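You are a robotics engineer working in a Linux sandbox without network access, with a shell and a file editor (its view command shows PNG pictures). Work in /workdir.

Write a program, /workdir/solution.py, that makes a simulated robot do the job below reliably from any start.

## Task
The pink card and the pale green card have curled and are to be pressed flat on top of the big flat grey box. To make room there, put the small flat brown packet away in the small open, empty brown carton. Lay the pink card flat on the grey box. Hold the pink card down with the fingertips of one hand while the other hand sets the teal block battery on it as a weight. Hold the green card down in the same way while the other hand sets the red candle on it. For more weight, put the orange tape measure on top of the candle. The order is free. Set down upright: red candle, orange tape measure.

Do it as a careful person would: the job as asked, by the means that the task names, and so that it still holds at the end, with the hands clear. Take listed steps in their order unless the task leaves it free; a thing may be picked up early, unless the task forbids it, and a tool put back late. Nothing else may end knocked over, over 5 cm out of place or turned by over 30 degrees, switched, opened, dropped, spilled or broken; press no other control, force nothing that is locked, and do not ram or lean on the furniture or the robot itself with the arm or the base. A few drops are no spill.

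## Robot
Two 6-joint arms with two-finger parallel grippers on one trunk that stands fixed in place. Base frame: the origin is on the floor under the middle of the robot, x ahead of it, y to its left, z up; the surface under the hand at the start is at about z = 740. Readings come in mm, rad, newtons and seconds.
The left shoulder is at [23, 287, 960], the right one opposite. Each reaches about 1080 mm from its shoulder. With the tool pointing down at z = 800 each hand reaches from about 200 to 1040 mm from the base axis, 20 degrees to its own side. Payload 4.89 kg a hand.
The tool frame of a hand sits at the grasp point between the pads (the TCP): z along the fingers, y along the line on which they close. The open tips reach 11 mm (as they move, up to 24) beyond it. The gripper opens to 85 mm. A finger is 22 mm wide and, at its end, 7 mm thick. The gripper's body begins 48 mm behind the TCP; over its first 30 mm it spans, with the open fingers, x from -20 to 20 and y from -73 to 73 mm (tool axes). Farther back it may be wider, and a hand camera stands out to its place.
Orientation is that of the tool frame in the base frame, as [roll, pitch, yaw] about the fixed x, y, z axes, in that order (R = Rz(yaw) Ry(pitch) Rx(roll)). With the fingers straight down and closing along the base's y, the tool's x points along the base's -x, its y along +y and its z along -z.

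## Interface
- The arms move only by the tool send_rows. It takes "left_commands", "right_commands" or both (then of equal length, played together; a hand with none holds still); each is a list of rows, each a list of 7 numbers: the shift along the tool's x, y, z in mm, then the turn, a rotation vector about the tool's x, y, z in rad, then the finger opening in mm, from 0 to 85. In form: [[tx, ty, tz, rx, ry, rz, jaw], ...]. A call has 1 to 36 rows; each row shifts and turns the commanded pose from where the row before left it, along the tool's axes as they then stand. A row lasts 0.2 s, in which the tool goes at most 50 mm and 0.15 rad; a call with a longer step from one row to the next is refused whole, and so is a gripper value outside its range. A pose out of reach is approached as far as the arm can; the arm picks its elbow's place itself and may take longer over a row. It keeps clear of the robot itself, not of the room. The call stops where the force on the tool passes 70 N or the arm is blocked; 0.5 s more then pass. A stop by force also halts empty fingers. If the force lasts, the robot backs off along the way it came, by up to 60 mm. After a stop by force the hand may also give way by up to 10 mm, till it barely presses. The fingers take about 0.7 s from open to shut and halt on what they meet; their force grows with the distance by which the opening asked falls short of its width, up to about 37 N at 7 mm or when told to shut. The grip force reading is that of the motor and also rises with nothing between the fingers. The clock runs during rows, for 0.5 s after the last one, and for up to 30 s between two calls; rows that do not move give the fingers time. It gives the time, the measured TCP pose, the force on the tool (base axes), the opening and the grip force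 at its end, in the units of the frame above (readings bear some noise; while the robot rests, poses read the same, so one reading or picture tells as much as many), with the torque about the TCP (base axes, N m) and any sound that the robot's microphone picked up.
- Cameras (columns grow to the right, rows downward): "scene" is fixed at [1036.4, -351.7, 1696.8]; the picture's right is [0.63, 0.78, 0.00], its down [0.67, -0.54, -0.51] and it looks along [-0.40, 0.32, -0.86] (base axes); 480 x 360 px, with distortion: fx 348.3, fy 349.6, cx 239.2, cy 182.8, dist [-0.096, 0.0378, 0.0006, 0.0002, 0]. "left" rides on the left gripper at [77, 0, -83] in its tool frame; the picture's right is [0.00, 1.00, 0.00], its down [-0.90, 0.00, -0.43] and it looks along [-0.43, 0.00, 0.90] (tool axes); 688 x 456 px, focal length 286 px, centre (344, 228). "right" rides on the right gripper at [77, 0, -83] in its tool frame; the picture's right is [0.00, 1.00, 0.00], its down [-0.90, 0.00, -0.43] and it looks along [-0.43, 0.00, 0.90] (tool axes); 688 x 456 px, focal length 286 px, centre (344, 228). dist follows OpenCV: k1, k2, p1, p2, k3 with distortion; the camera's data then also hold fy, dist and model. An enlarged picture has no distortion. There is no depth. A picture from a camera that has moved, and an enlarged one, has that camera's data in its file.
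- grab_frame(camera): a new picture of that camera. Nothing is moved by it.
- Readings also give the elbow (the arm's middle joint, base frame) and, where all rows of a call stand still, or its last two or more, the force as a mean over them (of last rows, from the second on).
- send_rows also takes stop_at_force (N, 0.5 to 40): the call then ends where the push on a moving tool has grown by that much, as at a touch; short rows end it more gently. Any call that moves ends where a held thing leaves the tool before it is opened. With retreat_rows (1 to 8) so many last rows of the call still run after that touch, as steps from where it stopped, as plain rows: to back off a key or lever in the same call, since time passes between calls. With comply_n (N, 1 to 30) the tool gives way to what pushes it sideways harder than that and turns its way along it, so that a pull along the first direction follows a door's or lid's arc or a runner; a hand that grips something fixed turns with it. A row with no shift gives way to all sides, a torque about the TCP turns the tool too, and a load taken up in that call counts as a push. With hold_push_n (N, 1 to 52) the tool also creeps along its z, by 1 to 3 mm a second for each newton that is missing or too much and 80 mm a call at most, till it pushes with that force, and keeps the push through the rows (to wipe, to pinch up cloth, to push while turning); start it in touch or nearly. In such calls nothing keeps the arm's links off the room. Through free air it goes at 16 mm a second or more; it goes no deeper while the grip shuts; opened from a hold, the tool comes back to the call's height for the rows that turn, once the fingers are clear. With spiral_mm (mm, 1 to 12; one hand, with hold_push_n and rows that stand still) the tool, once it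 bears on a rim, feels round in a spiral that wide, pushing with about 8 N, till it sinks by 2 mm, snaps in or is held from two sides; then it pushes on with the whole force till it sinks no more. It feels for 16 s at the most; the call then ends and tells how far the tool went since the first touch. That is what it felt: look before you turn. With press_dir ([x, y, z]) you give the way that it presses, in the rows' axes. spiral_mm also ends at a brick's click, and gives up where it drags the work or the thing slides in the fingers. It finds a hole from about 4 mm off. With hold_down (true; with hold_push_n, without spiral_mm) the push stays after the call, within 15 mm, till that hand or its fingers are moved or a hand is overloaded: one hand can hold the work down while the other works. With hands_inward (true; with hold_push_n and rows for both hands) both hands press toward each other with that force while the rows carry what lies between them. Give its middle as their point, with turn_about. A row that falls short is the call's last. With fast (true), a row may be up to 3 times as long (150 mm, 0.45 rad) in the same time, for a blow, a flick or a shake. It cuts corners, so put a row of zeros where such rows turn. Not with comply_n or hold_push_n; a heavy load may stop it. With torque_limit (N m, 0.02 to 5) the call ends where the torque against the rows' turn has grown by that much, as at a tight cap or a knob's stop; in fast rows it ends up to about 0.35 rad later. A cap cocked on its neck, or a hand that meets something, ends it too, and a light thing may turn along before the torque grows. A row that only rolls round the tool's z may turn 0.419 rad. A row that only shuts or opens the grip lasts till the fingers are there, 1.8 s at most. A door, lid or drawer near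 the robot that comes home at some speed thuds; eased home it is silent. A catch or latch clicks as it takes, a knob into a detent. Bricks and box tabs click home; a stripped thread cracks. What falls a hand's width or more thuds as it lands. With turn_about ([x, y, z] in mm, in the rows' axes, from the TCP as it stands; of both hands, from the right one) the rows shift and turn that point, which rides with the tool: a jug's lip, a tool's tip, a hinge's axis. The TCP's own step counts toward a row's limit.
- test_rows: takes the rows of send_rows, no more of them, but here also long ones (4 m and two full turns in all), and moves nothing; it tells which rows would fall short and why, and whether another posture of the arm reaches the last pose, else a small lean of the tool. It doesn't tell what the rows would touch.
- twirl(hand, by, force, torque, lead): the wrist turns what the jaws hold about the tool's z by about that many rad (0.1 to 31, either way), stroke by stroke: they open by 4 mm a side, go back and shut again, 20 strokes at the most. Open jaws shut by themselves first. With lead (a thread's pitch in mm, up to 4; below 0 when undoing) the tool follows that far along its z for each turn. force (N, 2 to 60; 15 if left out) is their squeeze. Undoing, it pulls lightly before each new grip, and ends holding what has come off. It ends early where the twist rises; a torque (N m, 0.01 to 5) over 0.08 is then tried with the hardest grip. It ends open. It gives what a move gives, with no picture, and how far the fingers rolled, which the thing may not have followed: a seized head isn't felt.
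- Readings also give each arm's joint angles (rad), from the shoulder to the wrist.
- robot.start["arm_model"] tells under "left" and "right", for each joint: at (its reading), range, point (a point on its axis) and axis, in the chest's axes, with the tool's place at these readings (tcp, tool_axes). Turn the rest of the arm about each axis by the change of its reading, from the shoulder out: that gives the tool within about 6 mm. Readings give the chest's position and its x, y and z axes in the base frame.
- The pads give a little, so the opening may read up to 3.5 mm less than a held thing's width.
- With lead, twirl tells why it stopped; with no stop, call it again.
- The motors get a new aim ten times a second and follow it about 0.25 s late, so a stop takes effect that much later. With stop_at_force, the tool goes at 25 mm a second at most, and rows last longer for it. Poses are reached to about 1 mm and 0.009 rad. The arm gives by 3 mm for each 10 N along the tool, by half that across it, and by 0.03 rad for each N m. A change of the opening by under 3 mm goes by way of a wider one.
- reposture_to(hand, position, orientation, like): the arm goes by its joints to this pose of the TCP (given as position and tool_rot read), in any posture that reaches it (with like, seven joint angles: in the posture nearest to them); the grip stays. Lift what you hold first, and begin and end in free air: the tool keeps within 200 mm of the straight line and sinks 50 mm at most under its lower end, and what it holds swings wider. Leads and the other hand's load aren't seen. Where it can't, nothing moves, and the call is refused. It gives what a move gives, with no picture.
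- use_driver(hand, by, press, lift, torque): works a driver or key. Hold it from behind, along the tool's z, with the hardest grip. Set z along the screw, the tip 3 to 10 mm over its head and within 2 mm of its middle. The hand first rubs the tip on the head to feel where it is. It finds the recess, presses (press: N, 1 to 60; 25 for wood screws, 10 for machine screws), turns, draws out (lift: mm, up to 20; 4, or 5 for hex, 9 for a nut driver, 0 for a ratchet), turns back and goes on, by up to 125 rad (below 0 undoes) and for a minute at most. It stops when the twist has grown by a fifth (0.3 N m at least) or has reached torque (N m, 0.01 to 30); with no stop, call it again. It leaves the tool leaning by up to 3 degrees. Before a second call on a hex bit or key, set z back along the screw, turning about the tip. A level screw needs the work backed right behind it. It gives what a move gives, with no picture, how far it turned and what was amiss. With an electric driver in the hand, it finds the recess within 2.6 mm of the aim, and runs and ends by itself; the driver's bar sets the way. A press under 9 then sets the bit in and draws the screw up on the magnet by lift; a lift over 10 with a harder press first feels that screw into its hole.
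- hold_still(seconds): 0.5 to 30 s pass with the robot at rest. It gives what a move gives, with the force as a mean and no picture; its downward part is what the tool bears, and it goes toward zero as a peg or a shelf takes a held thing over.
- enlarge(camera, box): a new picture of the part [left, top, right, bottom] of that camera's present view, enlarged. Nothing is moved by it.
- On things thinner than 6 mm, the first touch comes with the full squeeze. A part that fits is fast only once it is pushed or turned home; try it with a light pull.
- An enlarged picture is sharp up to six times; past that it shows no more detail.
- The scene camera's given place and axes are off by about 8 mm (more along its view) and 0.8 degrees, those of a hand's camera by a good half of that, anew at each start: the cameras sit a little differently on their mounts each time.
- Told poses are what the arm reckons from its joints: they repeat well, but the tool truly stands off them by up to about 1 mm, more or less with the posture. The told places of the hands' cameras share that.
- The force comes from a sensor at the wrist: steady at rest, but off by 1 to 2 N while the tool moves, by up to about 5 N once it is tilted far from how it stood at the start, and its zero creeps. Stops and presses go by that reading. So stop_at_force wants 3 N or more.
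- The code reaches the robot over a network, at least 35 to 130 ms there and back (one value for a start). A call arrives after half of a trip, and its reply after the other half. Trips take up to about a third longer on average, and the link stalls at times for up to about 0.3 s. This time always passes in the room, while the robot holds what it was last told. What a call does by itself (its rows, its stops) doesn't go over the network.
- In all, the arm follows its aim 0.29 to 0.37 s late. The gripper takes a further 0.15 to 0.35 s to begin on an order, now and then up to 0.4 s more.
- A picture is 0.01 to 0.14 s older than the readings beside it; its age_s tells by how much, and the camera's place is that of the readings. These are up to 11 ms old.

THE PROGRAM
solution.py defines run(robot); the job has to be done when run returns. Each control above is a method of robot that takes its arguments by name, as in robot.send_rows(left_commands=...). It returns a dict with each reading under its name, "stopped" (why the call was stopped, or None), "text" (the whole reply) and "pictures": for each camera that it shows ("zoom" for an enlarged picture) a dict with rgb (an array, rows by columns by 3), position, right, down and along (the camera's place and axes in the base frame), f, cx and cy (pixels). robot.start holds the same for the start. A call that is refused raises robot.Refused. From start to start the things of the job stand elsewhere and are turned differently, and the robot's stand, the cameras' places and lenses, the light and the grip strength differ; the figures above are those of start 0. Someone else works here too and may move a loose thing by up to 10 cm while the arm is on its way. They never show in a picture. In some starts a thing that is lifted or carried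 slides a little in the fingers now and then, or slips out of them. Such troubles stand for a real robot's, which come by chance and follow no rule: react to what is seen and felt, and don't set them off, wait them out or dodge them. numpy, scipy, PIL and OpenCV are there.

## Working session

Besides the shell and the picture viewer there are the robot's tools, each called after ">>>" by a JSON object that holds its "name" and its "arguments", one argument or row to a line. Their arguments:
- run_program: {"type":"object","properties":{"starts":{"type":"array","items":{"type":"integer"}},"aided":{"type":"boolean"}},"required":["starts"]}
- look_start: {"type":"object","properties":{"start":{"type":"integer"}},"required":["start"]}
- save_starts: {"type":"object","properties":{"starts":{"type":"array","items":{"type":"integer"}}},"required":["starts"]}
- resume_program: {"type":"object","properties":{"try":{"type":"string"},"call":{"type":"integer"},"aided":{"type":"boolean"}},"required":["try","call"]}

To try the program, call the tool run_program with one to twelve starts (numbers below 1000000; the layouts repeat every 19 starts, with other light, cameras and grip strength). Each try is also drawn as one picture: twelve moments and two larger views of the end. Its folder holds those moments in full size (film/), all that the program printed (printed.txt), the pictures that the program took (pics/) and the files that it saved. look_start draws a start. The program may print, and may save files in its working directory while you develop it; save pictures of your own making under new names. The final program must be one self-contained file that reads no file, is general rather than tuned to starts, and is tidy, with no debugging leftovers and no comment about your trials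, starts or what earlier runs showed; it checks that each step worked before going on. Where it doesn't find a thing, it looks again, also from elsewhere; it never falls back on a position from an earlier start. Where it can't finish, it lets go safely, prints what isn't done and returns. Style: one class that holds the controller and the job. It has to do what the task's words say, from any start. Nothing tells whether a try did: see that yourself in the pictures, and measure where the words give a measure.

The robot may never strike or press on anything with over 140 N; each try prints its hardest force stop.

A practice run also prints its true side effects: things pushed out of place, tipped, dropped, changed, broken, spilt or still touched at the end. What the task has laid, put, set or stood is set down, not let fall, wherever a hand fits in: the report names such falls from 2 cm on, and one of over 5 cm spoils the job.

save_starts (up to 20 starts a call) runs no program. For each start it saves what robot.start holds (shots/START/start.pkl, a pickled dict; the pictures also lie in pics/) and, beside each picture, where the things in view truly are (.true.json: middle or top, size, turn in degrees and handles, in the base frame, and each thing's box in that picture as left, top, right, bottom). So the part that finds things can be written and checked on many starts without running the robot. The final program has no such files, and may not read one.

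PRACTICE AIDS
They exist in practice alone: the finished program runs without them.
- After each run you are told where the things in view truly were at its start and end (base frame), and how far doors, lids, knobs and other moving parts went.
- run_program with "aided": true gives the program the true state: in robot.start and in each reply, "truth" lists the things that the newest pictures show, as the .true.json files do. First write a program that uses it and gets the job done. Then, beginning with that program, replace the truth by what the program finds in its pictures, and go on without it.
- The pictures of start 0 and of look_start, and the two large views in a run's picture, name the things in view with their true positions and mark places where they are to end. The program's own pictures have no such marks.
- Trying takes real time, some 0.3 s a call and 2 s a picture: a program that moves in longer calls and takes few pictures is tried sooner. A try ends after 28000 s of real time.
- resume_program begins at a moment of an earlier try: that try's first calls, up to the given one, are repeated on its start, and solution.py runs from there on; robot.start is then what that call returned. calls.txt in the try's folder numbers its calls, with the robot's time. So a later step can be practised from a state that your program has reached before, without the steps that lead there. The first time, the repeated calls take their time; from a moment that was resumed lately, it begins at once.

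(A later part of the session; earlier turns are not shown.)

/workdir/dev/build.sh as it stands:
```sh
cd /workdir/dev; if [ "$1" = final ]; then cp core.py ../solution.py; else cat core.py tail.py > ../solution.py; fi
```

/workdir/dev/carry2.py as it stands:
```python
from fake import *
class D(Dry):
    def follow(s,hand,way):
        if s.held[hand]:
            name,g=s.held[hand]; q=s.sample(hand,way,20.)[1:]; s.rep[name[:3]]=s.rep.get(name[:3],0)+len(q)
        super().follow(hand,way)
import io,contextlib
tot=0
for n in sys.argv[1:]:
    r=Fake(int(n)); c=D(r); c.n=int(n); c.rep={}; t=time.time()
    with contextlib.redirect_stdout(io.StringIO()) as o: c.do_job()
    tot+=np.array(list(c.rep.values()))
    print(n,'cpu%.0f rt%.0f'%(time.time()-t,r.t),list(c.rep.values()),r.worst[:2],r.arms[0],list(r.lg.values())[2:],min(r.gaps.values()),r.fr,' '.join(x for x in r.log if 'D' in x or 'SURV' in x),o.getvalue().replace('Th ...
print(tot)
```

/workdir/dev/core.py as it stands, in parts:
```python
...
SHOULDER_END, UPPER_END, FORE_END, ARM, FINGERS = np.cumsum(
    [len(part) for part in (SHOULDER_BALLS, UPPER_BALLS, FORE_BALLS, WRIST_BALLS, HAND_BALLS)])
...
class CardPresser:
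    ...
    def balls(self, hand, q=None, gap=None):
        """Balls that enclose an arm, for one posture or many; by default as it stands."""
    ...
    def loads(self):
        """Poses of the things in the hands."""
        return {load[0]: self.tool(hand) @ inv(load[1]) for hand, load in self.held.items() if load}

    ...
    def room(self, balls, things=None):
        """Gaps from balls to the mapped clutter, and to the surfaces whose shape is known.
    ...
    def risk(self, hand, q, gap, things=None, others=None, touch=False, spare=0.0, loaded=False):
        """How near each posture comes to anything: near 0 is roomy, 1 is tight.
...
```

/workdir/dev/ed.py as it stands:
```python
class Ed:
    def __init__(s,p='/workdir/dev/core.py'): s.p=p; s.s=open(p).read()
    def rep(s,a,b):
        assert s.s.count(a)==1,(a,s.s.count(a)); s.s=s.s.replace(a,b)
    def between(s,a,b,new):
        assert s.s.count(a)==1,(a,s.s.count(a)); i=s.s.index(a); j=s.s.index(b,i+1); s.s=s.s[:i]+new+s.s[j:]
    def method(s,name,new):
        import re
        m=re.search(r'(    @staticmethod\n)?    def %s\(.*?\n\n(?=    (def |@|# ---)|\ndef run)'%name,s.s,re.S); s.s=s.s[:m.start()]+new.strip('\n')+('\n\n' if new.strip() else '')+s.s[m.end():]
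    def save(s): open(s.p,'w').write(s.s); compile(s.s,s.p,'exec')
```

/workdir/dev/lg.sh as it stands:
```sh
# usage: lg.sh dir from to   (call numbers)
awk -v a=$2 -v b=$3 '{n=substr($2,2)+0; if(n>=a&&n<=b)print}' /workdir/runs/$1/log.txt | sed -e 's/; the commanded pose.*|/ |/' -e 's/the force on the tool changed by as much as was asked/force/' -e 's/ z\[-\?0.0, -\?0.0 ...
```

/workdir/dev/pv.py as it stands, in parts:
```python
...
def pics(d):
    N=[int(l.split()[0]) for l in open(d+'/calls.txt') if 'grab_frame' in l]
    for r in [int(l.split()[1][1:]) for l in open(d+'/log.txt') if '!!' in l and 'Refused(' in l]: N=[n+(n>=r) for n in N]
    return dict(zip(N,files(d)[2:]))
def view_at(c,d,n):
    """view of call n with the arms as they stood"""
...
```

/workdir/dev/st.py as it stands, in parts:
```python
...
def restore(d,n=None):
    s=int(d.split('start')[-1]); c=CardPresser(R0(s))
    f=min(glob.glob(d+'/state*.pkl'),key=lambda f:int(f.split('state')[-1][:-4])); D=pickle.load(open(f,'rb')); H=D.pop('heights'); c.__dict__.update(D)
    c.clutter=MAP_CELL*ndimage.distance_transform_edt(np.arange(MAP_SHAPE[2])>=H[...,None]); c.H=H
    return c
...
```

```bash
cd /workdir/dev; export OMP_NUM_THREADS=1; cat fake.py; python3 fake.py 8
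```

```text
from off import *
import warnings; warnings.simplefilter("ignore")
import traceback
def room_points(src=16):
    M=pickle.load(open(f'/workdir/dev/M{src}.pkl','rb')); P=M['P']; P=P[P[:,2]>780]
    K=[(M['box']@shift(z=-45),BOX,26),(M['box'],(270,230,50),20)]+[(p,THINGS[n]['size'],26) for n,p in M['at'].items() if n!='pink card']
    for p,z,m in K: P=P[box_distance(P,p,z)>m]
    return P-true_poses(src)['pink card'][:3,3]*(1,1,0)
ROOM=None
def tdist(name,P,pose):
    if name!='candle': return box_distance(P,pose,THINGS[name]['size'])
    L=place(inv(pose),P); return np.hypot(np.maximum(norm(L[:,:2],axis=1)-30,0),np.maximum(np.abs(L[:,2])-35,0))
class Fake:
    class Refused(Exception): pass
    def __init__(s,n):
        s.start=start(n%19); s.q={h:np.delete(s.start[h+'_joint angles'],2) for h in SIDE}; s.jaw={h:85. for h in SIDE}; s.t=0; s.c=None
        s.log=[]; s.following=0; s.gaps={}; s.lg={}; s.shut={}; s.high={}; s.fr=99; s.worst=(999,); s.arms=(999,)
        cx,cy=true_poses(n)['pink card'][:2,3]
        s.obs=[(n_,shift(cx+x,cy+y,740+z[2]/2)@turn(2,deg(a)),z) for n_,x,y,z,a in [('tower',192,-512,(180,416,377),-89),('monitor',535,-145,(385,60,380),-87),('sewing',166,696,(417,140,308),-86),('tin',16,0,(88,88,103),0)]]
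    def reply(s,stopped=None):
        r={'stopped':stopped}
        for h in SIDE:
            T=CardPresser.links(h,s.q[h])[-1]; r[h+'_position']=T[:3,3]; r[h+'_tool_rot']=Rotation.from_matrix(T[:3,:3]).as_euler('xyz')
            r[h+'_joint angles']=np.insert(s.q[h],2,0); r[h+'_finger_gap']=s.gap(h)
        return r
    def gap(s,h):
        j=s.jaw[h]
        return 2.3 if j==0 else j+14.5 if s.shut.get(h)==j else j
    def check(s):
        B={h:s.c.balls(h,s.q[h],s.gap(h))[7:] for h in SIDE}
        for h in SIDE:
            for n,p,z in s.obs:
                d=(box_distance(B[h][:,:3],p,z)-B[h][:,3])
                if n=='tin': d=d+10
                b=B[h][d.argmin()]; s.worst=min(s.worst,(round(d.min()),n[:3],h[0],int(d.argmin())+7))
        for h in SIDE:
            if s.c.held[h]:
                p=(CardPresser.links(h,s.q[h])[-1]@inv(s.c.held[h][1]))[:3,3]; n=s.c.held[h][0][:3]; s.high[n]=max(s.high.get(n,0),int(p[2]-740)); s.fr=min(s.fr,int(p[0]-s.c.front))
                s.lg[n]=min(s.lg.get(n,999),int(np.min(tdist(s.c.held[h][0],B[OTHER[h]][:,:3],CardPresser.links(h,s.q[h])[-1]@inv(s.c.held[h][1]))-B[OTHER[h]][:,3])))
                if s.following: s.gaps[n]=min(s.gaps.get(n,999),int(np.min(s.c.room(s.c.load_balls(h,s.q[h])))))
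        d=ball_distance(B['left'],B['right']).min()
        if d<s.arms[0]: s.arms=(round(d),round(s.t),([f.name for f in traceback.extract_stack()[3:-4]][-7:],int(ball_distance(B['left'],B['right']).argmin())+7-ARM,int(ball_distance(B['right'],B['left']).argmin())+7-ARM,s.gap('left'),s.gap('right')) if d<8 else '')
    def send_rows(s,left_commands=None,right_commands=None,**o):
        for h,R in (('left',left_commands),('right',right_commands)):
            if R is None: continue
            T=CardPresser.links(h,s.q[h])[-1]; assert len(R)<=36
            for r in R:
                r=np.array(r); assert norm(r[:3])<=50 and norm(r[3:6])<=.15,r
                T=T@screw(r[:6]); s.jaw[h]=r[6]
                Q=np.array([CardPresser.solve(h,T,f) for f in (1,-1)]); d=np.nan_to_num(np.abs(Q-s.q[h]).max(1),nan=99)
                if d.min()>.5: print('  JUMP',h,d,s.q[h]); return s.reply('short')
                s.q[h]=Q[d.argmin()]; s.t+=max(.2,norm(r[:3])/25 if 'stop_at_force' in o else 0); s.check()
        s.t+=.6; return s.reply()
    def hold_still(s,seconds): s.t+=seconds; return s.reply()
    def reposture_to(s,hand,position,orientation,like):
        s.q[hand]=np.delete(like,2); s.t+=2; s.log.append('REPOSTURE'); return s.reply()
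class Dry(CardPresser):
    def survey(s):
        global ROOM
        if ROOM is None: ROOM=room_points(int(__import__("os").environ.get("SRC",16)))
        s.robot.c=s
        if s.clutter is not None: s.robot.log.append('RESURVEY'); s.look_round(); return
        T=true_poses(s.n); s.box=T.pop('box'); s.carton=T.pop('carton'); s.at=T; s.centre=T['pink card'][:2,3]+(0,100); s.front=min(p[0,3] for p in T.values())-20; s.edge=T["pink card"][0,3]-108
        P=ROOM+T['pink card'][:3,3]*(1,1,0); cells=(P-MAP_ORIGIN)/MAP_CELL
        if __import__('os').environ.get('LIE'):
            rng=np.random.default_rng(s.n); s.done={'packet'}; T.pop('packet'); g=T['green card']
            for k in range(99):
                p=s.box@shift(*rng.uniform(-60,60,2),1)@turn(2,rng.uniform(0,3))
                if min(box_distance(place(p,corners('pink card')),g,(127,76,1)).min(),box_distance(place(g,corners('pink card')),p,(127,76,1)).min(),norm(p[:2,3]-g[:2,3])-100)>10: break
            T['pink card']=p; c0=true_poses(s.n)['pink card']
            for n in BASES:
                ax,h,_=[r for r in s.rests(n) if not r[2]][rng.integers(1,2 if n=='candle' else 3)]
                T[n]=shift(*T[n][:2,3],h)@turn(2,rng.uniform(0,7))@ax
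            if __import__('os').environ['LIE']=='2':
                T['battery']=shift(*T['battery'][:2,3],748.5)@turn(2,rng.uniform(0,7))@turn(0,np.pi); s.done|={'candle','tape measure'}
                T['candle']=T['green card']@shift(z=35.5); T['tape measure']=T['candle']@shift(z=69)
            P=ROOM+c0[:3,3]*(1,1,0); cells=(P-MAP_ORIGIN)/MAP_CELL
        s.snap=lambda h:{'pose':s.tool(h)@CAM}
        s.look_round()
        s.build_map(P[((cells>(1,1,5))&(cells<np.subtract(MAP_SHAPE,(1,1,8)))).all(1)])
    def track(s,name,views,trust=0): return .36*len(views)
    def set_jaw(s,hand,opening):
        s.robot.shut[hand]=opening if opening<s.jaw[hand]-20 else None
        return super().set_jaw(hand,opening)
    def put_back(s,hand):
        s.robot.log.append('PARKD'); n=s.held[hand][0]; super().put_back(hand); s.robot.log.append('D%s'%s.at[n][:3,2].round(1))
    def follow(s,*a):
        s.robot.following=1
        try: super().follow(*a)
        finally: s.robot.following=0
    def track_carton(s,*a): pass
    def check_grasp(s,*a): pass
    def touch_down(s,hand,goal,**k): s.line(hand,goal,4,stop_at_force=4); return 0.
    def approach(s,choose,ways,look,alone=False):
        def ch():
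            r=choose()
            if r:
                T=s.links(r[0],r[2][1])[-1]; z=T[:3,2]
                s.robot.log.append('%s(t%.0f y%.0f%s%s)'%(r[0][0].upper(),np.degrees(np.arccos(min(1,-z[2]))),np.degrees(np.arctan2(z[1],z[0])) if z[2]>-.999 else 0,' F' if r[2][0,4]<0 else '',(' cu' if T[2,0]>.1 else '')+(' D%.1f'%s.daring if s.daring>1 else '')))
            return r
        return super().approach(ch,ways,look,alone)
def go(n,cls=Dry):
    r=Fake(n); c=cls(r); c.n=n; t=time.time()
    try: c.do_job()
    except Exception: traceback.print_exc()
    print(n,'cpu %.0f rt %.0f'%(time.time()-t,r.t),r.worst,r.arms,list(r.lg.values())[2:],list(r.gaps.values()),r.fr,' '.join(x for x in r.log if __import__('os').environ.get('V') or 'D' in x or 'SURV' in x),flush=True)
    return c
if __name__=='__main__':
    for n in sys.argv[1:]: go(int(n))
The job is done.
8 cpu 48 rt 274 (8, 'tow', 'r', 13) (20, 216, '') [19, 7, 162] [22, 35, 32, 38, 43] -2 PARKD D[ 0. -0.  1.] L(t38 y-109 D2.2) R(t50 y-14 cu D2.2)
```

```bash
cd /workdir/dev; for r in 013_start84 017_start103; do ls ../runs/$r >/dev/null && bash lg.sh $r 33 400 130 | grep "work_on\|set_jaw\|!!\|put_back\|drag\|=hold" | head -40; done; ls ../runs | tr '\n' ' '
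```

```text
#33 work_on packet . 0
#39 =set_jaw 45.00 left <[651.7, 335.6, 854.5] y101 z[-0.1, 0.49, -0.87]> gap 60.0
#48 =set_jaw 85.00 left <[552.2, 40.4, 829.7] y-0 z[-0.39, 0.01, -0.92]> gap 84.8
#50 work_on pink card . 0
#60 =set_jaw -15.00 left <[373, 349.1, 860] y25 z[0.42, -0.91, -0.06]> gap 2.4
#68 =set_jaw 20.00 left <[668.7, 436.4, 886.3] y-54 z[-0.75, -0.53, -0.41]> gap 20.0
#73 work_on battery . 0
#79 =set_jaw 11.00 left <[417.8, 766.2, 769.4] y-89 z[0, -0.38, -0.93]> gap 26.0
#87 =hold_down right <[585.9, 407.9, 856.5] y180 z[0.71, 0, -0.7]> gap 0.0
#95 =set_jaw 51.00 left <[641.5, 352.6, 861.9] y136 z[-0.27, 0.27, -0.93]> gap 50.8
#99 work_on candle . 0
#108 =set_jaw 45.00 left <[754, 805.2, 782.8] y89 z[0, 0.79, -0.61]> gap 59.2
#117 =hold_down right <[746.8, 276.2, 854.1] y-9 z[0.76, -0.12, -0.64]> gap 0.0
#125 =set_jaw 73.91 left <[776.8, 342.8, 872.7] y-109 z[-0.27, -0.75, -0.61]> gap 74.8
#129 work_on tape measure . 0
#136 =set_jaw 20.00 left <[713.3, 151.1, 788.1] y-78 z[0, -0, -1]> gap 36.4
#145 =set_jaw 61.00 left <[774.8, 337, 949.5] y-65 z[-0, -0, -1]> gap 61.6
#33 work_on packet . 0
#39 =set_jaw 45.00 left <[635.6, 402.9, 854.6] y101 z[0.07, -0.34, -0.94]> gap 60.0
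#47 =set_jaw 85.00 left <[562.3, 37.6, 827.6] y180 z[-0.55, -0, -0.84]> gap 84.8
#49 work_on pink card . 0
#60 =set_jaw -15.00 left <[373.7, 347.8, 861] y25 z[0.42, -0.91, -0.06]> gap 2.4
#68 =set_jaw 20.00 left <[667.5, 431.3, 887.1] y-54 z[-0.74, -0.54, -0.4]> gap 20.0
#73 work_on battery . 0
#79 =set_jaw 11.00 left <[421.4, 764.3, 770] y-90 z[-0.01, -0.39, -0.92]> gap 25.9
#87 =hold_down right <[587.9, 404.1, 856.9] y180 z[0.71, -0.01, -0.7]> gap 0.0
#95 =set_jaw 50.90 left <[642.5, 349.3, 862.1] y134 z[-0.26, 0.28, -0.92]> gap 50.9
#99 work_on candle . 0
#108 =set_jaw 45.00 left <[751, 803.6, 783.7] y90 z[-0, 0.8, -0.61]> gap 59.2
#117 =hold_down right <[747.9, 276, 854.5] y-9 z[0.76, -0.12, -0.64]> gap 0.0
#126 =set_jaw 78.43 left <[777, 345, 875.4] y-109 z[-0.27, -0.75, -0.61]> gap 78.7
#130 work_on tape measure . 0
#137 =set_jaw 20.00 left <[715, 152.4, 788.7] y-78 z[-0, -0, -1]> gap 36.0
#147 =set_jaw 61.00 left <[774.7, 338.9, 949.7] y-65 z[-0, -0, -1]> gap 61.6
002_start0 003_start11 003_start13 003_start14 003_start8 004_start1 004_start13 004_start16 005_start0 005_start1 005_start9 006_start1 006_start11 006_start13 006_start2 006_start3 006_start4 006_start5 006_start8 007_start2 008_start23 008_start25 008_start26 008_start27 008_start29 008_start30 008_start31 008_start33 008_start34 008_start35 008_start36 008_start37 009_start34 010_start38 010_start39 010_start40 010_start41 010_start43 010_start45 010_start46 010_start47 010_start49 010_start51 010_start52 010_start54 011_start58 011_start59 011_start61 011_start62 011_start64 011_start65 011_start66 011_start68 011_start69 011_start70 011_start71 011_start73 012_start70 013_start76 013_start79 013_start81 013_start82 013_start84 013_start86 013_start87 013_start89 013_start91 013_start92 013_start93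 013_start94 014_start82 015_start82 016_start82 017_start100 017_start102 017_start103 017_start104 017_start106 017_start107 017_start109 017_start111 017_start113 017_start96 017_start97 017_start99 018_start1 018_start12 018_start2 018_start3 018_start5 018_start9 
```

```bash
cd /workdir/dev; export OMP_NUM_THREADS=1; cat > q84.py <<'E'
from pv import *
for d,n in (('../runs/013_start84',108),('../runs/017_start103',108),('../runs/013_start84',125),('../runs/013_start84',117)):
    c=restore(d); c.edge=0; v=view_at(c,d,[k for k in pics(d) if k>n][0])
    l=[l for l in open(d+'/texts.txt') if int(l.split()[0])==n][0]
    h='right' if n==117 else 'left'
    q=np.delete(json.loads(re.search(h+r'_joint angles: (\[[^]]*\])',l)[1]),2)
    b=c.balls(h,q,85.); T={k:v for k,v in c.at.items() if k not in('candle','packet')}
    cl,kn=c.room(b,T)
    print(d,n,q,c.risk(h,q[None],85.,T,touch=n==117)); print(cl[UPPER_END:FINGERS].round(),'\n',kn[UPPER_END:FINGERS].round())
E
python q84.py
```

```text
../runs/013_start84 108 [-0.46  1.03  1.4   2.96  2.36 -2.26] [0.84]
[164. 129. 106. 100.  79.  54.  36.  20.  17.  55. 102. 154. 140. 121. 104.  87.  67.  73.  49.  68.  46.] 
 [377. 334. 292. 249. 207. 164. 121.  79.  93.  94.  81.  24.  58. 154.  92.  99.  71.  64.  65. 135. 142.]
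../runs/017_start103 108 [-0.46  1.03  1.41  2.96  2.37 -2.25] [1.08]
[179. 145. 123. 103.  74.  48.  30.  14.  11.  49.  99. 151. 142. 123. 104.  88.  66.  74.  49.  67.  44.] 
 [379. 336. 293. 251. 208. 165. 123.  80.  94.  95.  83.  26.  59. 155.  93.  99.  72.  65.  65. 136. 143.]
../runs/013_start84 125 [-0.3   0.9   1.04  1.27  0.88  0.68] [0.04]
[222. 207. 202. 170. 143. 123. 105. 103.  98. 141. 170. 158. 140. 120. 115.  92.  76. 108.  73. 100.  96.] 
 [424. 403. 383. 362. 342. 321. 301. 281. 295. 296. 298. 306. 269. 243. 216. 188. 161.  64.  64. 225. 231.]
../runs/013_start84 117 [ 0.81  1.33  0.51  2.44  2.26 -2.38] [3.89]
[ 10.  -1.  23.  62. 100. 132. 122. 106. 136. 102.  71.  41.  69.  93.  98. 111. 123. 166. 158. 184. 145.] 
 [261.  92.  56.  24.  -0.  -5.  16.  49.  75.  53.  47.  48. 195. 236. 207. 177.  58.  49.  49. 210. 215.]
```

```bash
cd /workdir/dev; export OMP_NUM_THREADS=1; python - <<'E'
from ed import Ed
e=Ed()
e.rep('''FORE_BALLS = [(0, -7, z, 60) for z in range(0, 393, 56)] + [(0, 12, 392, 46), (0, -30, 392, 45), (0, -80, 392, 43)]
''','''FORE_BALLS = ([(0, -7, 0, 60)] + [(0, -7, z, 56 - z / 56) for z in range(56, 350, 56)]
              + [(0, -7, 392, 60), (0, 12, 392, 46), (0, -30, 392, 45), (0, -80, 392, 43)])
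''')
e.rep('balls[:, UPPER_END:FORE_END - 4]).min(1) - 10','balls[:, UPPER_END:FORE_END - 4]).min(1) - 18')
e.save()
E
(python3 carry2.py 8 5 1 0 > o1.txt 2>&1 & SRC=11 python3 carry2.py 11 12 14 16 > o2.txt 2>&1; wait; cat o1.txt o2.txt); awk 'length>120' core.py
```

```text
8 cpu28 rt258 [36, 16, 30, 68, 16] (8, 'tow') 13 [19, 11, 162] 22 -2 L(t52 y97 cu D1.3) R(t50 y-9 cu D1.3) L(t53 y-114 cu D1.3) 
5 cpu73 rt235 [24, 17, 56, 26, 17] (11, 'tow') 28 [24, 11, 126] 19 -8 R(t7 y97 D1.3) 
1 cpu38 rt215 [22, 27, 29, 31, 22] (24, 'sew') 25 [28, 13, 163] 19 14  
0 cpu45 rt230 [29, 16, 30, 42, 16] (24, 'sew') 21 [18, 14, 52] 19 -17  
[111  76 145 167  71]
11 cpu32 rt313 [35, 22, 38, 57, 53] (2, 'sew') 24 [21, 21, 185] 12 20 PARKD D[-0.  0.  1.] 
12 cpu28 rt224 [27, 14, 24, 43, 16] (8, 'sew') 28 [16, 13, 124] 17 20  
14 cpu54 rt232 [36, 21, 35, 43, 22] (13, 'sew') 29 [19, 19, 44] 22 -12  
16 cpu34 rt248 [46, 23, 41, 31, 21] (27, 'tin') 30 [21, 20, 100] 13 19  
[144  80 138 174 112]
```

```bash
cd /workdir/dev; cp core.py core_v9.py; bash build.sh; tail -5 ../solution.py; grep -c SPOTS ../solution.py
```

```text
def run(robot):
    spy = _Spy(robot); spy.c = c = CardPresser(spy)
    try: c.do_job()
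    except Exception: print(_tb.format_exc())
    _log(c, 'end cpu', _time.process_time())
0
```

>>> {"name": "run_program", "arguments": {
  "starts": [114,115,117,118,119,120,122,124,125,128,130,131]
}}

```text
start 114: the program ran to its end; ended at 397 s after 186 calls; force stops 0; side effects: none; picture: runs/019_start114/film.png
truly, at the start (base frame, mm): flat packet middle [777.0, 34.0, 839.0], turned 177.0 degrees; index card middle [485.0, -150.0, 852.0], turned 0.0 degrees; box of napkin rings middle [774.0, -26.0, 785.0], turned -93.0 degrees; teal nine volt battery middle [450.0, 314.0, 748.0], turned 35.0 degrees; green index card middle [701.0, -84.0, 830.0], turned 177.0 degrees; red pillar candle middle [806.0, 231.0, 775.0], turned -124.0 degrees; orange tape measure middle [869.0, -239.0, 774.0], turned 72.0 degrees; sewing machine hand wheel middle [665.0, 341.0, 980.0], turned to -0.0 degrees (shut 0.0, open 360.0); sewing machine winder spindle middle [640.0, 404.0, 1046.0], turned to -0.0 degrees (shut 0.0, open 360.0); sewing machine bobbin winder middle [640.0, 412.0, 1043.0], slid to 0.0 (shut 0.0, open 12.0); sewing machine stitch dial middle [587.0, 423.0, 980.0], turned to 0.0 degrees (shut 0.0, open 144.0); sewing machine reverse button middle [597.0, 381.0, 875.0], slid to -0.0 (shut 0.0, open 3.0); small white box front flap middle [400.0, 159.0, 864.0], turned to 92.0 degrees (shut 0.0, open 150.0); sewing machine power switch middle [622.0, 345.0, 825.0], slid to 0.0 (shut 0.0, open 14.0); sewing machine start and stop button middle [594.0, 426.0, 875.0], slid to -0.0 (shut 0.0, open 3.0); small white box middle [445.0, 165.0, 782.0], turned -82.0 degrees
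truly, at the end (base frame, mm): flat packet middle [610.0, -443.0, 775.0], turned 180.0 degrees; small brown carton inside top [610.0, -410.0, 744.0], turned 0.0 degrees; index card middle [788.0, 34.0, 831.0], turned 27.0 degrees; box of napkin rings middle [774.0, -26.0, 785.0], turned -93.0 degrees; teal nine volt battery middle [800.0, 39.0, 841.0], turned 27.0 degrees; green index card middle [701.0, -84.0, 830.0], turned 177.0 degrees; red pillar candle middle [712.0, -84.0, 866.0], turned -38.0 degrees; orange tape measure middle [713.0, -80.0, 935.0], turned 87.0 degrees; sewing machine bobbin winder middle [640.0, 412.0, 1043.0], slid to 0.0 (shut 0.0, open 12.0); sewing machine winder spindle middle [640.0, 404.0, 1046.0], turned to -0.0 degrees (shut 0.0, open 360.0); sewing machine stitch dial middle [587.0, 423.0, 980.0], turned to 0.0 degrees (shut 0.0, open 144.0); sewing machine hand wheel middle [665.0, 341.0, 980.0], turned to -0.0 degrees (shut 0.0, open 360.0); computer tower disc tray middle [526.0, -665.0, 1064.0], slid to 0.0 (shut 0.0, open 140.0); sewing machine start and stop button middle [594.0, 426.0, 875.0], slid to -0.0 (shut 0.0, open 3.0); sewing machine reverse button middle [597.0, 381.0, 875.0], slid to -0.0 (shut 0.0, open 3.0); sewing machine middle [644.0, 546.0, 908.0], turned -86.0 degrees
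truly, parts that move: sewing machine hand wheel turns from 0 (shut) to 360 (open) degrees: -0 at the start, -0 to -0 on the way, -0 at the end; sewing machine winder spindle turns from 0 (shut) to 360 (open) degrees: -0 at the start, -0 to -0 on the way, -0 at the end; sewing machine bobbin winder slides from 0 (shut) to 12 (open) mm: 0 at the start, 0 to 0 on the way, 0 at the end; sewing machine stitch dial turns from 0 (shut) to 144 (open) degrees: 0 at the start, 0 to 0 on the way, 0 at the end; sewing machine reverse button slides from 0 (shut) to 3 (open) mm: -0 at the start, -0 to -0 on the way, -0 at the end; small white box front flap turns from 0 (shut) to 150 (open) degrees: 92 at the start, 92 to 92 on the way, 92 at the end; sewing machine power switch slides from 0 (shut) to 14 (open) mm: 0 at the start, 0 to 0 on the way, 0 at the end; sewing machine start and stop button slides from 0 (shut) to 3 (open) mm: -0 at the start, -0 to -0 on the way, -0 at the end
the packet slipped out of the fingers
the packet slipped out of the fingers
The job is done.

start 115: the program ran to its end; ended at 351 s after 173 calls; force stops 0; side effects: none; picture: runs/019_start115/film.png
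truly, at the start (base frame, mm): flat packet middle [624.0, -90.0, 839.0], turned 3.0 degrees; small brown carton inside top [510.0, -410.0, 744.0], turned 0.0 degrees; index card middle [385.0, -150.0, 852.0], turned 0.0 degrees; box of napkin rings middle [621.0, -30.0, 785.0], turned 93.0 degrees; teal nine volt battery middle [373.0, 322.0, 748.0], turned -176.0 degrees; green index card middle [688.0, 35.0, 830.0], turned 3.0 degrees; red pillar candle middle [402.0, 18.0, 775.0], turned -39.0 degrees; orange tape measure middle [645.0, -326.0, 774.0], turned 150.0 degrees; sewing machine hand wheel middle [565.0, 341.0, 980.0], turned to -0.0 degrees (shut 0.0, open 360.0); sewing machine winder spindle middle [540.0, 404.0, 1046.0], turned to -0.0 degrees (shut 0.0, open 360.0); sewing machine bobbin winder middle [540.0, 412.0, 1043.0], slid to 0.0 (shut 0.0, open 12.0); sewing machine stitch dial middle [487.0, 423.0, 980.0], turned to 0.0 degrees (shut 0.0, open 144.0); small brown carton left flap middle [446.0, -410.0, 885.0], turned to 100.1 degrees (shut 0.0, open 150.0); sewing machine reverse button middle [497.0, 381.0, 875.0], slid to -0.0 (shut 0.0, open 3.0); sewing machine power switch middle [522.0, 345.0, 825.0], slid to 0.0 (shut 0.0, open 14.0); monitor middle [920.0, -295.0, 930.0], turned -87.0 degrees
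truly, at the end (base frame, mm): flat packet middle [510.0, -441.0, 775.0], turned 0.0 degrees; index card middle [590.0, -88.0, 831.0], turned 41.0 degrees; box of napkin rings middle [621.0, -30.0, 785.0], turned 93.0 degrees; teal nine volt battery middle [600.0, -82.0, 841.0], turned 146.0 degrees; green index card middle [688.0, 35.0, 830.0], turned 3.0 degrees; red pillar candle middle [701.0, 34.0, 866.0], turned -86.0 degrees; orange tape measure middle [701.0, 34.0, 935.0], turned -178.0 degrees; sewing machine winder spindle middle [540.0, 404.0, 1046.0], turned to -0.0 degrees (shut 0.0, open 360.0); sewing machine bobbin winder middle [540.0, 412.0, 1043.0], slid to 0.0 (shut 0.0, open 12.0); computer tower disc tray middle [426.0, -665.0, 1064.0], slid to 0.0 (shut 0.0, open 140.0); sewing machine stitch dial middle [487.0, 423.0, 980.0], turned to 0.0 degrees (shut 0.0, open 144.0); sewing machine hand wheel middle [565.0, 341.0, 980.0], turned to -0.0 degrees (shut 0.0, open 360.0); small brown carton left flap middle [445.0, -410.0, 885.0], turned to 100.1 degrees (shut 0.0, open 150.0); sewing machine start and stop button middle [494.0, 426.0, 875.0], slid to -0.0 (shut 0.0, open 3.0); sewing machine middle [544.0, 546.0, 908.0], turned -86.0 degrees; computer tower power button middle [367.0, -666.0, 920.0], slid to -0.0 (shut 0.0, open 3.0)
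truly, parts that move: sewing machine hand wheel turns from 0 (shut) to 360 (open) degrees: -0 at the start, -0 to -0 on the way, -0 at the end; sewing machine winder spindle turns from 0 (shut) to 360 (open) degrees: -0 at the start, -0 to -0 on the way, -0 at the end; sewing machine bobbin winder slides from 0 (shut) to 12 (open) mm: 0 at the start, 0 to 0 on the way, 0 at the end; sewing machine stitch dial turns from 0 (shut) to 144 (open) degrees: 0 at the start, 0 to 0 on the way, 0 at the end; small brown carton left flap turns from 0 (shut) to 150 (open) degrees: 100.1 at the start, 100.1 to 100.1 on the way, 100.1 at the end; sewing machine reverse button slides from 0 (shut) to 3 (open) mm: -0 at the start, -0 to -0 on the way, -0 at the end; sewing machine power switch slides from 0 (shut) to 14 (open) mm: 0 at the start, 0 to 0 on the way, 0 at the end; small white box front flap turns from 0 (shut) to 150 (open) degrees: 92 at the start, 92 to 92 on the way, 92 at the end
the packet slipped out of the fingers
The job is done.

start 117: the program ran to its end; ended at 331 s after 151 calls; force stops 0; side effects: none; picture: runs/019_start117/film.png
truly, at the start (base frame, mm): flat packet middle [620.0, 30.0, 839.0], turned -97.0 degrees; small brown carton inside top [560.0, -310.0, 744.0], turned 0.0 degrees; index card middle [435.0, -50.0, 852.0], turned 0.0 degrees; box of napkin rings middle [680.0, 23.0, 785.0], turned -7.0 degrees; teal nine volt battery middle [432.0, 429.0, 748.0], turned -2.0 degrees; green index card middle [733.0, -54.0, 830.0], turned -97.0 degrees; red pillar candle middle [732.0, 332.0, 775.0], turned -51.0 degrees; orange tape measure middle [790.0, -171.0, 774.0], turned 176.0 degrees; sewing machine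 winder spindle middle [590.0, 504.0, 1046.0], turned to -0.0 degrees (shut 0.0, open 360.0); small brown carton left flap middle [496.0, -310.0, 885.0], turned to 100.1 degrees (shut 0.0, open 150.0); sewing machine hand wheel middle [615.0, 441.0, 980.0], turned to -0.0 degrees (shut 0.0, open 360.0); sewing machine bobbin winder middle [590.0, 512.0, 1043.0], slid to 0.0 (shut 0.0, open 12.0); sewing machine stitch dial middle [537.0, 523.0, 980.0], turned to 0.0 degrees (shut 0.0, open 144.0); small white box front flap middle [350.0, 259.0, 864.0], turned to 92.0 degrees (shut 0.0, open 150.0); recipe tin lid middle [445.0, -50.0, 843.0], turned to -0.0 degrees (shut 0.0, open 100.0); sewing machine reverse button middle [547.0, 481.0, 875.0], slid to -0.0 (shut 0.0, open 3.0)
truly, at the end (base frame, mm): flat packet middle [560.0, -291.0, 775.0], turned 180.0 degrees; small brown carton inside top [560.0, -310.0, 744.0], turned 0.0 degrees; index card middle [628.0, 56.0, 831.0], turned 23.0 degrees; box of napkin rings middle [680.0, 23.0, 785.0], turned -7.0 degrees; teal nine volt battery middle [617.0, 52.0, 841.0], turned -7.0 degrees; green index card middle [733.0, -54.0, 830.0], turned -97.0 degrees; red pillar candle middle [732.0, -66.0, 866.0], turned -55.0 degrees; orange tape measure middle [732.0, -67.0, 935.0], turned -173.0 degrees; sewing machine winder spindle middle [590.0, 504.0, 1046.0], turned to -0.0 degrees (shut 0.0, open 360.0); sewing machine bobbin winder middle [590.0, 512.0, 1043.0], slid to 0.0 (shut 0.0, open 12.0); computer tower eject button middle [419.0, -621.0, 1042.0], slid to -0.0 (shut 0.0, open 3.0); sewing machine hand wheel middle [615.0, 441.0, 980.0], turned to -0.0 degrees (shut 0.0, open 360.0); computer tower power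 button middle [417.0, -566.0, 920.0], slid to -0.0 (shut 0.0, open 3.0); computer tower middle [627.0, -562.0, 928.0], turned -89.0 degrees; small brown carton left flap middle [495.0, -310.0, 885.0], turned to 100.1 degrees (shut 0.0, open 150.0); sewing machine middle [594.0, 646.0, 908.0], turned -86.0 degrees
truly, parts that move: sewing machine winder spindle turns from 0 (shut) to 360 (open) degrees: -0 at the start, -0 to -0 on the way, -0 at the end; small brown carton left flap turns from 0 (shut) to 150 (open) degrees: 100.1 at the start, 100.1 to 100.1 on the way, 100.1 at the end; sewing machine hand wheel turns from 0 (shut) to 360 (open) degrees: -0 at the start, -0 to -0 on the way, -0 at the end; sewing machine bobbin winder slides from 0 (shut) to 12 (open) mm: 0 at the start, 0 to 0 on the way, 0 at the end; sewing machine stitch dial turns from 0 (shut) to 144 (open) degrees: 0 at the start, 0 to 0 on the way, 0 at the end; small white box front flap turns from 0 (shut) to 150 (open) degrees: 92 at the start, 92 to 92 on the way, 92 at the end; recipe tin lid turns from 0 (shut) to 100 (open) degrees: -0 at the start, -0 to -0 on the way, -0 at the end; sewing machine reverse button slides from 0 (shut) to 3 (open) mm: -0 at the start, -0 to -0 on the way, -0 at the end
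The job is done.

start 118: the program ran to its end; ended at 439 s after 214 calls; force stops 0; side effects: none; picture: runs/019_start118/film.png
truly, at the start (base frame, mm): flat packet middle [600.0, -101.0, 839.0], turned -2.0 degrees; small brown carton inside top [510.0, -410.0, 744.0], turned 0.0 degrees; index card middle [385.0, -150.0, 852.0], turned 0.0 degrees; box of napkin rings middle [602.0, -41.0, 785.0], turned 88.0 degrees; teal nine volt battery middle [381.0, 324.0, 748.0], turned -85.0 degrees; green index card middle [674.0, 19.0, 830.0], turned -2.0 degrees; red pillar candle middle [718.0, 314.0, 775.0], turned -146.0 degrees; orange tape measure middle [638.0, -269.0, 774.0], turned -17.0 degrees; sewing machine hand wheel middle [565.0, 341.0, 980.0], turned to -0.0 degrees (shut 0.0, open 360.0); sewing machine winder spindle middle [540.0, 404.0, 1046.0], turned to -0.0 degrees (shut 0.0, open 360.0); sewing machine bobbin winder middle [540.0, 412.0, 1043.0], slid to 0.0 (shut 0.0, open 12.0); sewing machine stitch dial middle [487.0, 423.0, 980.0], turned to 0.0 degrees (shut 0.0, open 144.0); sewing machine reverse button middle [497.0, 381.0, 875.0], slid to -0.0 (shut 0.0, open 3.0); recipe tin lid middle [395.0, -150.0, 843.0], turned to -0.0 degrees (shut 0.0, open 100.0); sewing machine power switch middle [522.0, 345.0, 825.0], slid to 0.0 (shut 0.0, open 14.0); sewing machine start and stop button middle [494.0, 426.0, 875.0], slid to -0.0 (shut 0.0, open 3.0)
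truly, at the end (base frame, mm): flat packet middle [510.0, -443.0, 775.0], turned 0.0 degrees; small brown carton inside top [510.0, -410.0, 744.0], turned 0.0 degrees; index card middle [561.0, -100.0, 831.0], turned 57.0 degrees; box of napkin rings middle [602.0, -41.0, 785.0], turned 88.0 degrees; teal nine volt battery middle [569.0, -90.0, 841.0], turned -123.0 degrees; green index card middle [674.0, 18.0, 830.0], turned -2.0 degrees; red pillar candle middle [684.0, 19.0, 866.0], turned -89.0 degrees; orange tape measure middle [685.0, 19.0, 935.0], turned 12.0 degrees; sewing machine bobbin winder middle [540.0, 412.0, 1043.0], slid to 0.0 (shut 0.0, open 12.0); sewing machine winder spindle middle [540.0, 404.0, 1046.0], turned to -0.0 degrees (shut 0.0, open 360.0); sewing machine stitch dial middle [487.0, 423.0, 980.0], turned to 0.0 degrees (shut 0.0, open 144.0); sewing machine hand wheel middle [565.0, 341.0, 980.0], turned to -0.0 degrees (shut 0.0, open 360.0); computer tower disc tray middle [426.0, -665.0, 1064.0], slid to 0.0 (shut 0.0, open 140.0); sewing machine start and stop button middle [494.0, 426.0, 875.0], slid to -0.0 (shut 0.0, open 3.0); sewing machine reverse button middle [497.0, 381.0, 875.0], slid to -0.0 (shut 0.0, open 3.0); sewing machine middle [544.0, 546.0, 908.0], turned -86.0 degrees
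truly, parts that move: sewing machine hand wheel turns from 0 (shut) to 360 (open) degrees: -0 at the start, -0 to -0 on the way, -0 at the end; sewing machine winder spindle turns from 0 (shut) to 360 (open) degrees: -0 at the start, -0 to -0 on the way, -0 at the end; sewing machine bobbin winder slides from 0 (shut) to 12 (open) mm: 0 at the start, 0 to 0 on the way, 0 at the end; sewing machine stitch dial turns from 0 (shut) to 144 (open) degrees: 0 at the start, 0 to 0 on the way, 0 at the end; sewing machine reverse button slides from 0 (shut) to 3 (open) mm: -0 at the start, -0 to -0 on the way, -0 at the end; recipe tin lid turns from 0 (shut) to 100 (open) degrees: -0 at the start, -0 to -0 on the way, -0 at the end; sewing machine power switch slides from 0 (shut) to 14 (open) mm: 0 at the start, 0 to 0 on the way, 0 at the end; sewing machine start and stop button slides from 0 (shut) to 3 (open) mm: -0 at the start, -0 to -0 on the way, -0 at the end
the battery slipped out of the fingers
the tape measure slipped out of the fingers
The job is done.

start 119: the program ran to its end; ended at 474 s after 212 calls; force stops 0; side effects: none; picture: runs/019_start119/film.png
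truly, at the start (base frame, mm): flat packet middle [836.0, -5.0, 839.0], turned 177.0 degrees; small brown carton inside top [660.0, -360.0, 744.0], turned 0.0 degrees; index card middle [535.0, -100.0, 852.0], turned 0.0 degrees; box of napkin rings middle [833.0, -65.0, 785.0], turned -93.0 degrees; teal nine volt battery middle [522.0, 442.0, 748.0], turned -169.0 degrees; green index card middle [760.0, -124.0, 830.0], turned 177.0 degrees; red pillar candle middle [645.0, 254.0, 775.0], turned -129.0 degrees; orange tape measure middle [780.0, -284.0, 774.0], turned -173.0 degrees; small brown carton left flap middle [596.0, -360.0, 885.0], turned to 100.1 degrees (shut 0.0, open 150.0); small white box front flap middle [450.0, 209.0, 864.0], turned to 92.0 degrees (shut 0.0, open 150.0); sewing machine winder spindle middle [690.0, 454.0, 1046.0], turned to -0.0 degrees (shut 0.0, open 360.0); sewing machine hand wheel middle [715.0, 391.0, 980.0], turned to -0.0 degrees (shut 0.0, open 360.0); sewing machine bobbin winder middle [690.0, 462.0, 1043.0], slid to 0.0 (shut 0.0, open 12.0); recipe tin lid middle [545.0, -100.0, 843.0], turned to -0.0 degrees (shut 0.0, open 100.0); sewing machine stitch dial middle [637.0, 473.0, 980.0], turned to 0.0 degrees (shut 0.0, open 144.0); small brown carton middle [660.0, -360.0, 790.0], turned 0.0 degrees
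truly, at the end (base frame, mm): flat packet middle [660.0, -395.0, 775.0], turned 180.0 degrees; index card middle [813.0, -5.0, 831.0], turned 10.0 degrees; box of napkin rings middle [833.0, -65.0, 785.0], turned -93.0 degrees; teal nine volt battery middle [799.0, -5.0, 841.0], turned 146.0 degrees; green index card middle [761.0, -124.0, 830.0], turned 177.0 degrees; red pillar candle middle [750.0, -125.0, 866.0], turned -117.0 degrees; orange tape measure middle [750.0, -122.0, 935.0], turned 176.0 degrees; sewing machine stitch dial middle [637.0, 473.0, 980.0], turned to 0.0 degrees (shut 0.0, open 144.0); sewing machine winder spindle middle [690.0, 454.0, 1046.0], turned to -0.0 degrees (shut 0.0, open 360.0); sewing machine bobbin winder middle [690.0, 462.0, 1043.0], slid to 0.0 (shut 0.0, open 12.0); sewing machine hand wheel middle [715.0, 391.0, 980.0], turned to -0.0 degrees (shut 0.0, open 360.0); sewing machine start and stop button middle [644.0, 476.0, 875.0], slid to -0.0 (shut 0.0, open 3.0); computer tower disc tray middle [576.0, -615.0, 1064.0], slid to 0.0 (shut 0.0, open 140.0); sewing machine reverse button middle [647.0, 431.0, 875.0], slid to -0.0 (shut 0.0, open 3.0); sewing machine middle [694.0, 596.0, 908.0], turned -86.0 degrees; sewing machine plug middle [533.0, 503.0, 761.0], turned 20.0 degrees
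truly, parts that move: small brown carton left flap turns from 0 (shut) to 150 (open) degrees: 100.1 at the start, 100.1 to 100.1 on the way, 100.1 at the end; small white box front flap turns from 0 (shut) to 150 (open) degrees: 92 at the start, 92 to 92 on the way, 92 at the end; sewing machine winder spindle turns from 0 (shut) to 360 (open) degrees: -0 at the start, -0 to -0 on the way, -0 at the end; sewing machine hand wheel turns from 0 (shut) to 360 (open) degrees: -0 at the start, -0 to -0 on the way, -0 at the end; sewing machine bobbin winder slides from 0 (shut) to 12 (open) mm: 0 at the start, 0 to 0 on the way, 0 at the end; recipe tin lid turns from 0 (shut) to 100 (open) degrees: -0 at the start, -0 to -0 on the way, -0 at the end; sewing machine stitch dial turns from 0 (shut) to 144 (open) degrees: 0 at the start, 0 to 0 on the way, 0 at the end; sewing machine reverse button slides from 0 (shut) to 3 (open) mm: -0 at the start, -0 to -0 on the way, -0 at the end
the tape measure slipped out of the fingers
the tape measure met something on its way down
the tape measure slipped out of the fingers
The job is done.

start 120: the program ran to its end; ended at 384 s after 180 calls; force stops 0; side effects: none; picture: runs/019_start120/film.png
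truly, at the start (base frame, mm): flat packet middle [721.0, 143.0, 839.0], turned 176.0 degrees; small brown carton inside top [560.0, -310.0, 744.0], turned 0.0 degrees; index card middle [435.0, -50.0, 852.0], turned 0.0 degrees; box of napkin rings middle [717.0, 83.0, 785.0], turned -94.0 degrees; teal nine volt battery middle [414.0, 420.0, 748.0], turned 14.0 degrees; green index card middle [643.0, 25.0, 830.0], turned 176.0 degrees; red pillar candle middle [513.0, 352.0, 775.0], turned 138.0 degrees; orange tape measure middle [651.0, -157.0, 774.0], turned -2.0 degrees; small brown carton left flap middle [496.0, -310.0, 885.0], turned to 100.1 degrees (shut 0.0, open 150.0); sewing machine hand wheel middle [615.0, 441.0, 980.0], turned to -0.0 degrees (shut 0.0, open 360.0); recipe tin lid middle [445.0, -50.0, 843.0], turned to -0.0 degrees (shut 0.0, open 100.0); small white box front flap middle [350.0, 259.0, 864.0], turned to 92.0 degrees (shut 0.0, open 150.0); sewing machine winder spindle middle [590.0, 504.0, 1046.0], turned to -0.0 degrees (shut 0.0, open 360.0); sewing machine bobbin winder middle [590.0, 512.0, 1043.0], slid to 0.0 (shut 0.0, open 12.0); sewing machine stitch dial middle [537.0, 523.0, 980.0], turned to 0.0 degrees (shut 0.0, open 144.0); sewing machine reverse button middle [547.0, 481.0, 875.0], slid to -0.0 (shut 0.0, open 3.0)
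truly, at the end (base frame, mm): flat packet middle [560.0, -338.0, 775.0], turned 180.0 degrees; small brown carton inside top [560.0, -310.0, 744.0], turned 0.0 degrees; index card middle [732.0, 141.0, 831.0], turned 25.0 degrees; box of napkin rings middle [717.0, 83.0, 785.0], turned -94.0 degrees; teal nine volt battery middle [743.0, 146.0, 841.0], turned -50.0 degrees; green index card middle [644.0, 25.0, 830.0], turned 177.0 degrees; red pillar candle middle [630.0, 28.0, 866.0], turned 117.0 degrees; orange tape measure middle [631.0, 28.0, 935.0], turned 11.0 degrees; sewing machine winder spindle middle [590.0, 504.0, 1046.0], turned to -0.0 degrees (shut 0.0, open 360.0); sewing machine bobbin winder middle [590.0, 512.0, 1043.0], slid to 0.0 (shut 0.0, open 12.0); sewing machine hand wheel middle [615.0, 441.0, 980.0], turned to -0.0 degrees (shut 0.0, open 360.0); computer tower middle [627.0, -562.0, 928.0], turned -89.0 degrees; small brown carton left flap middle [495.0, -310.0, 885.0], turned to 100.1 degrees (shut 0.0, open 150.0); sewing machine middle [594.0, 646.0, 908.0], turned -86.0 degrees; sewing machine power switch middle [572.0, 445.0, 825.0], slid to 0.0 (shut 0.0, open 14.0)
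truly, parts that move: small brown carton left flap turns from 0 (shut) to 150 (open) degrees: 100.1 at the start, 100.1 to 100.1 on the way, 100.1 at the end; sewing machine hand wheel turns from 0 (shut) to 360 (open) degrees: -0 at the start, -0 to -0 on the way, -0 at the end; recipe tin lid turns from 0 (shut) to 100 (open) degrees: -0 at the start, -0 to -0 on the way, -0 at the end; small white box front flap turns from 0 (shut) to 150 (open) degrees: 92 at the start, 92 to 92 on the way, 92 at the end; sewing machine winder spindle turns from 0 (shut) to 360 (open) degrees: -0 at the start, -0 to -0 on the way, -0 at the end; sewing machine bobbin winder slides from 0 (shut) to 12 (open) mm: 0 at the start, 0 to 0 on the way, 0 at the end; sewing machine stitch dial turns from 0 (shut) to 144 (open) degrees: 0 at the start, 0 to 0 on the way, 0 at the end; sewing machine reverse button slides from 0 (shut) to 3 (open) mm: -0 at the start, -0 to -0 on the way, -0 at the end
the packet slipped out of the fingers
The job is done.

start 122: the program ran to its end; ended at 338 s after 153 calls; force stops 0; side effects: none; picture: runs/019_start122/film.png
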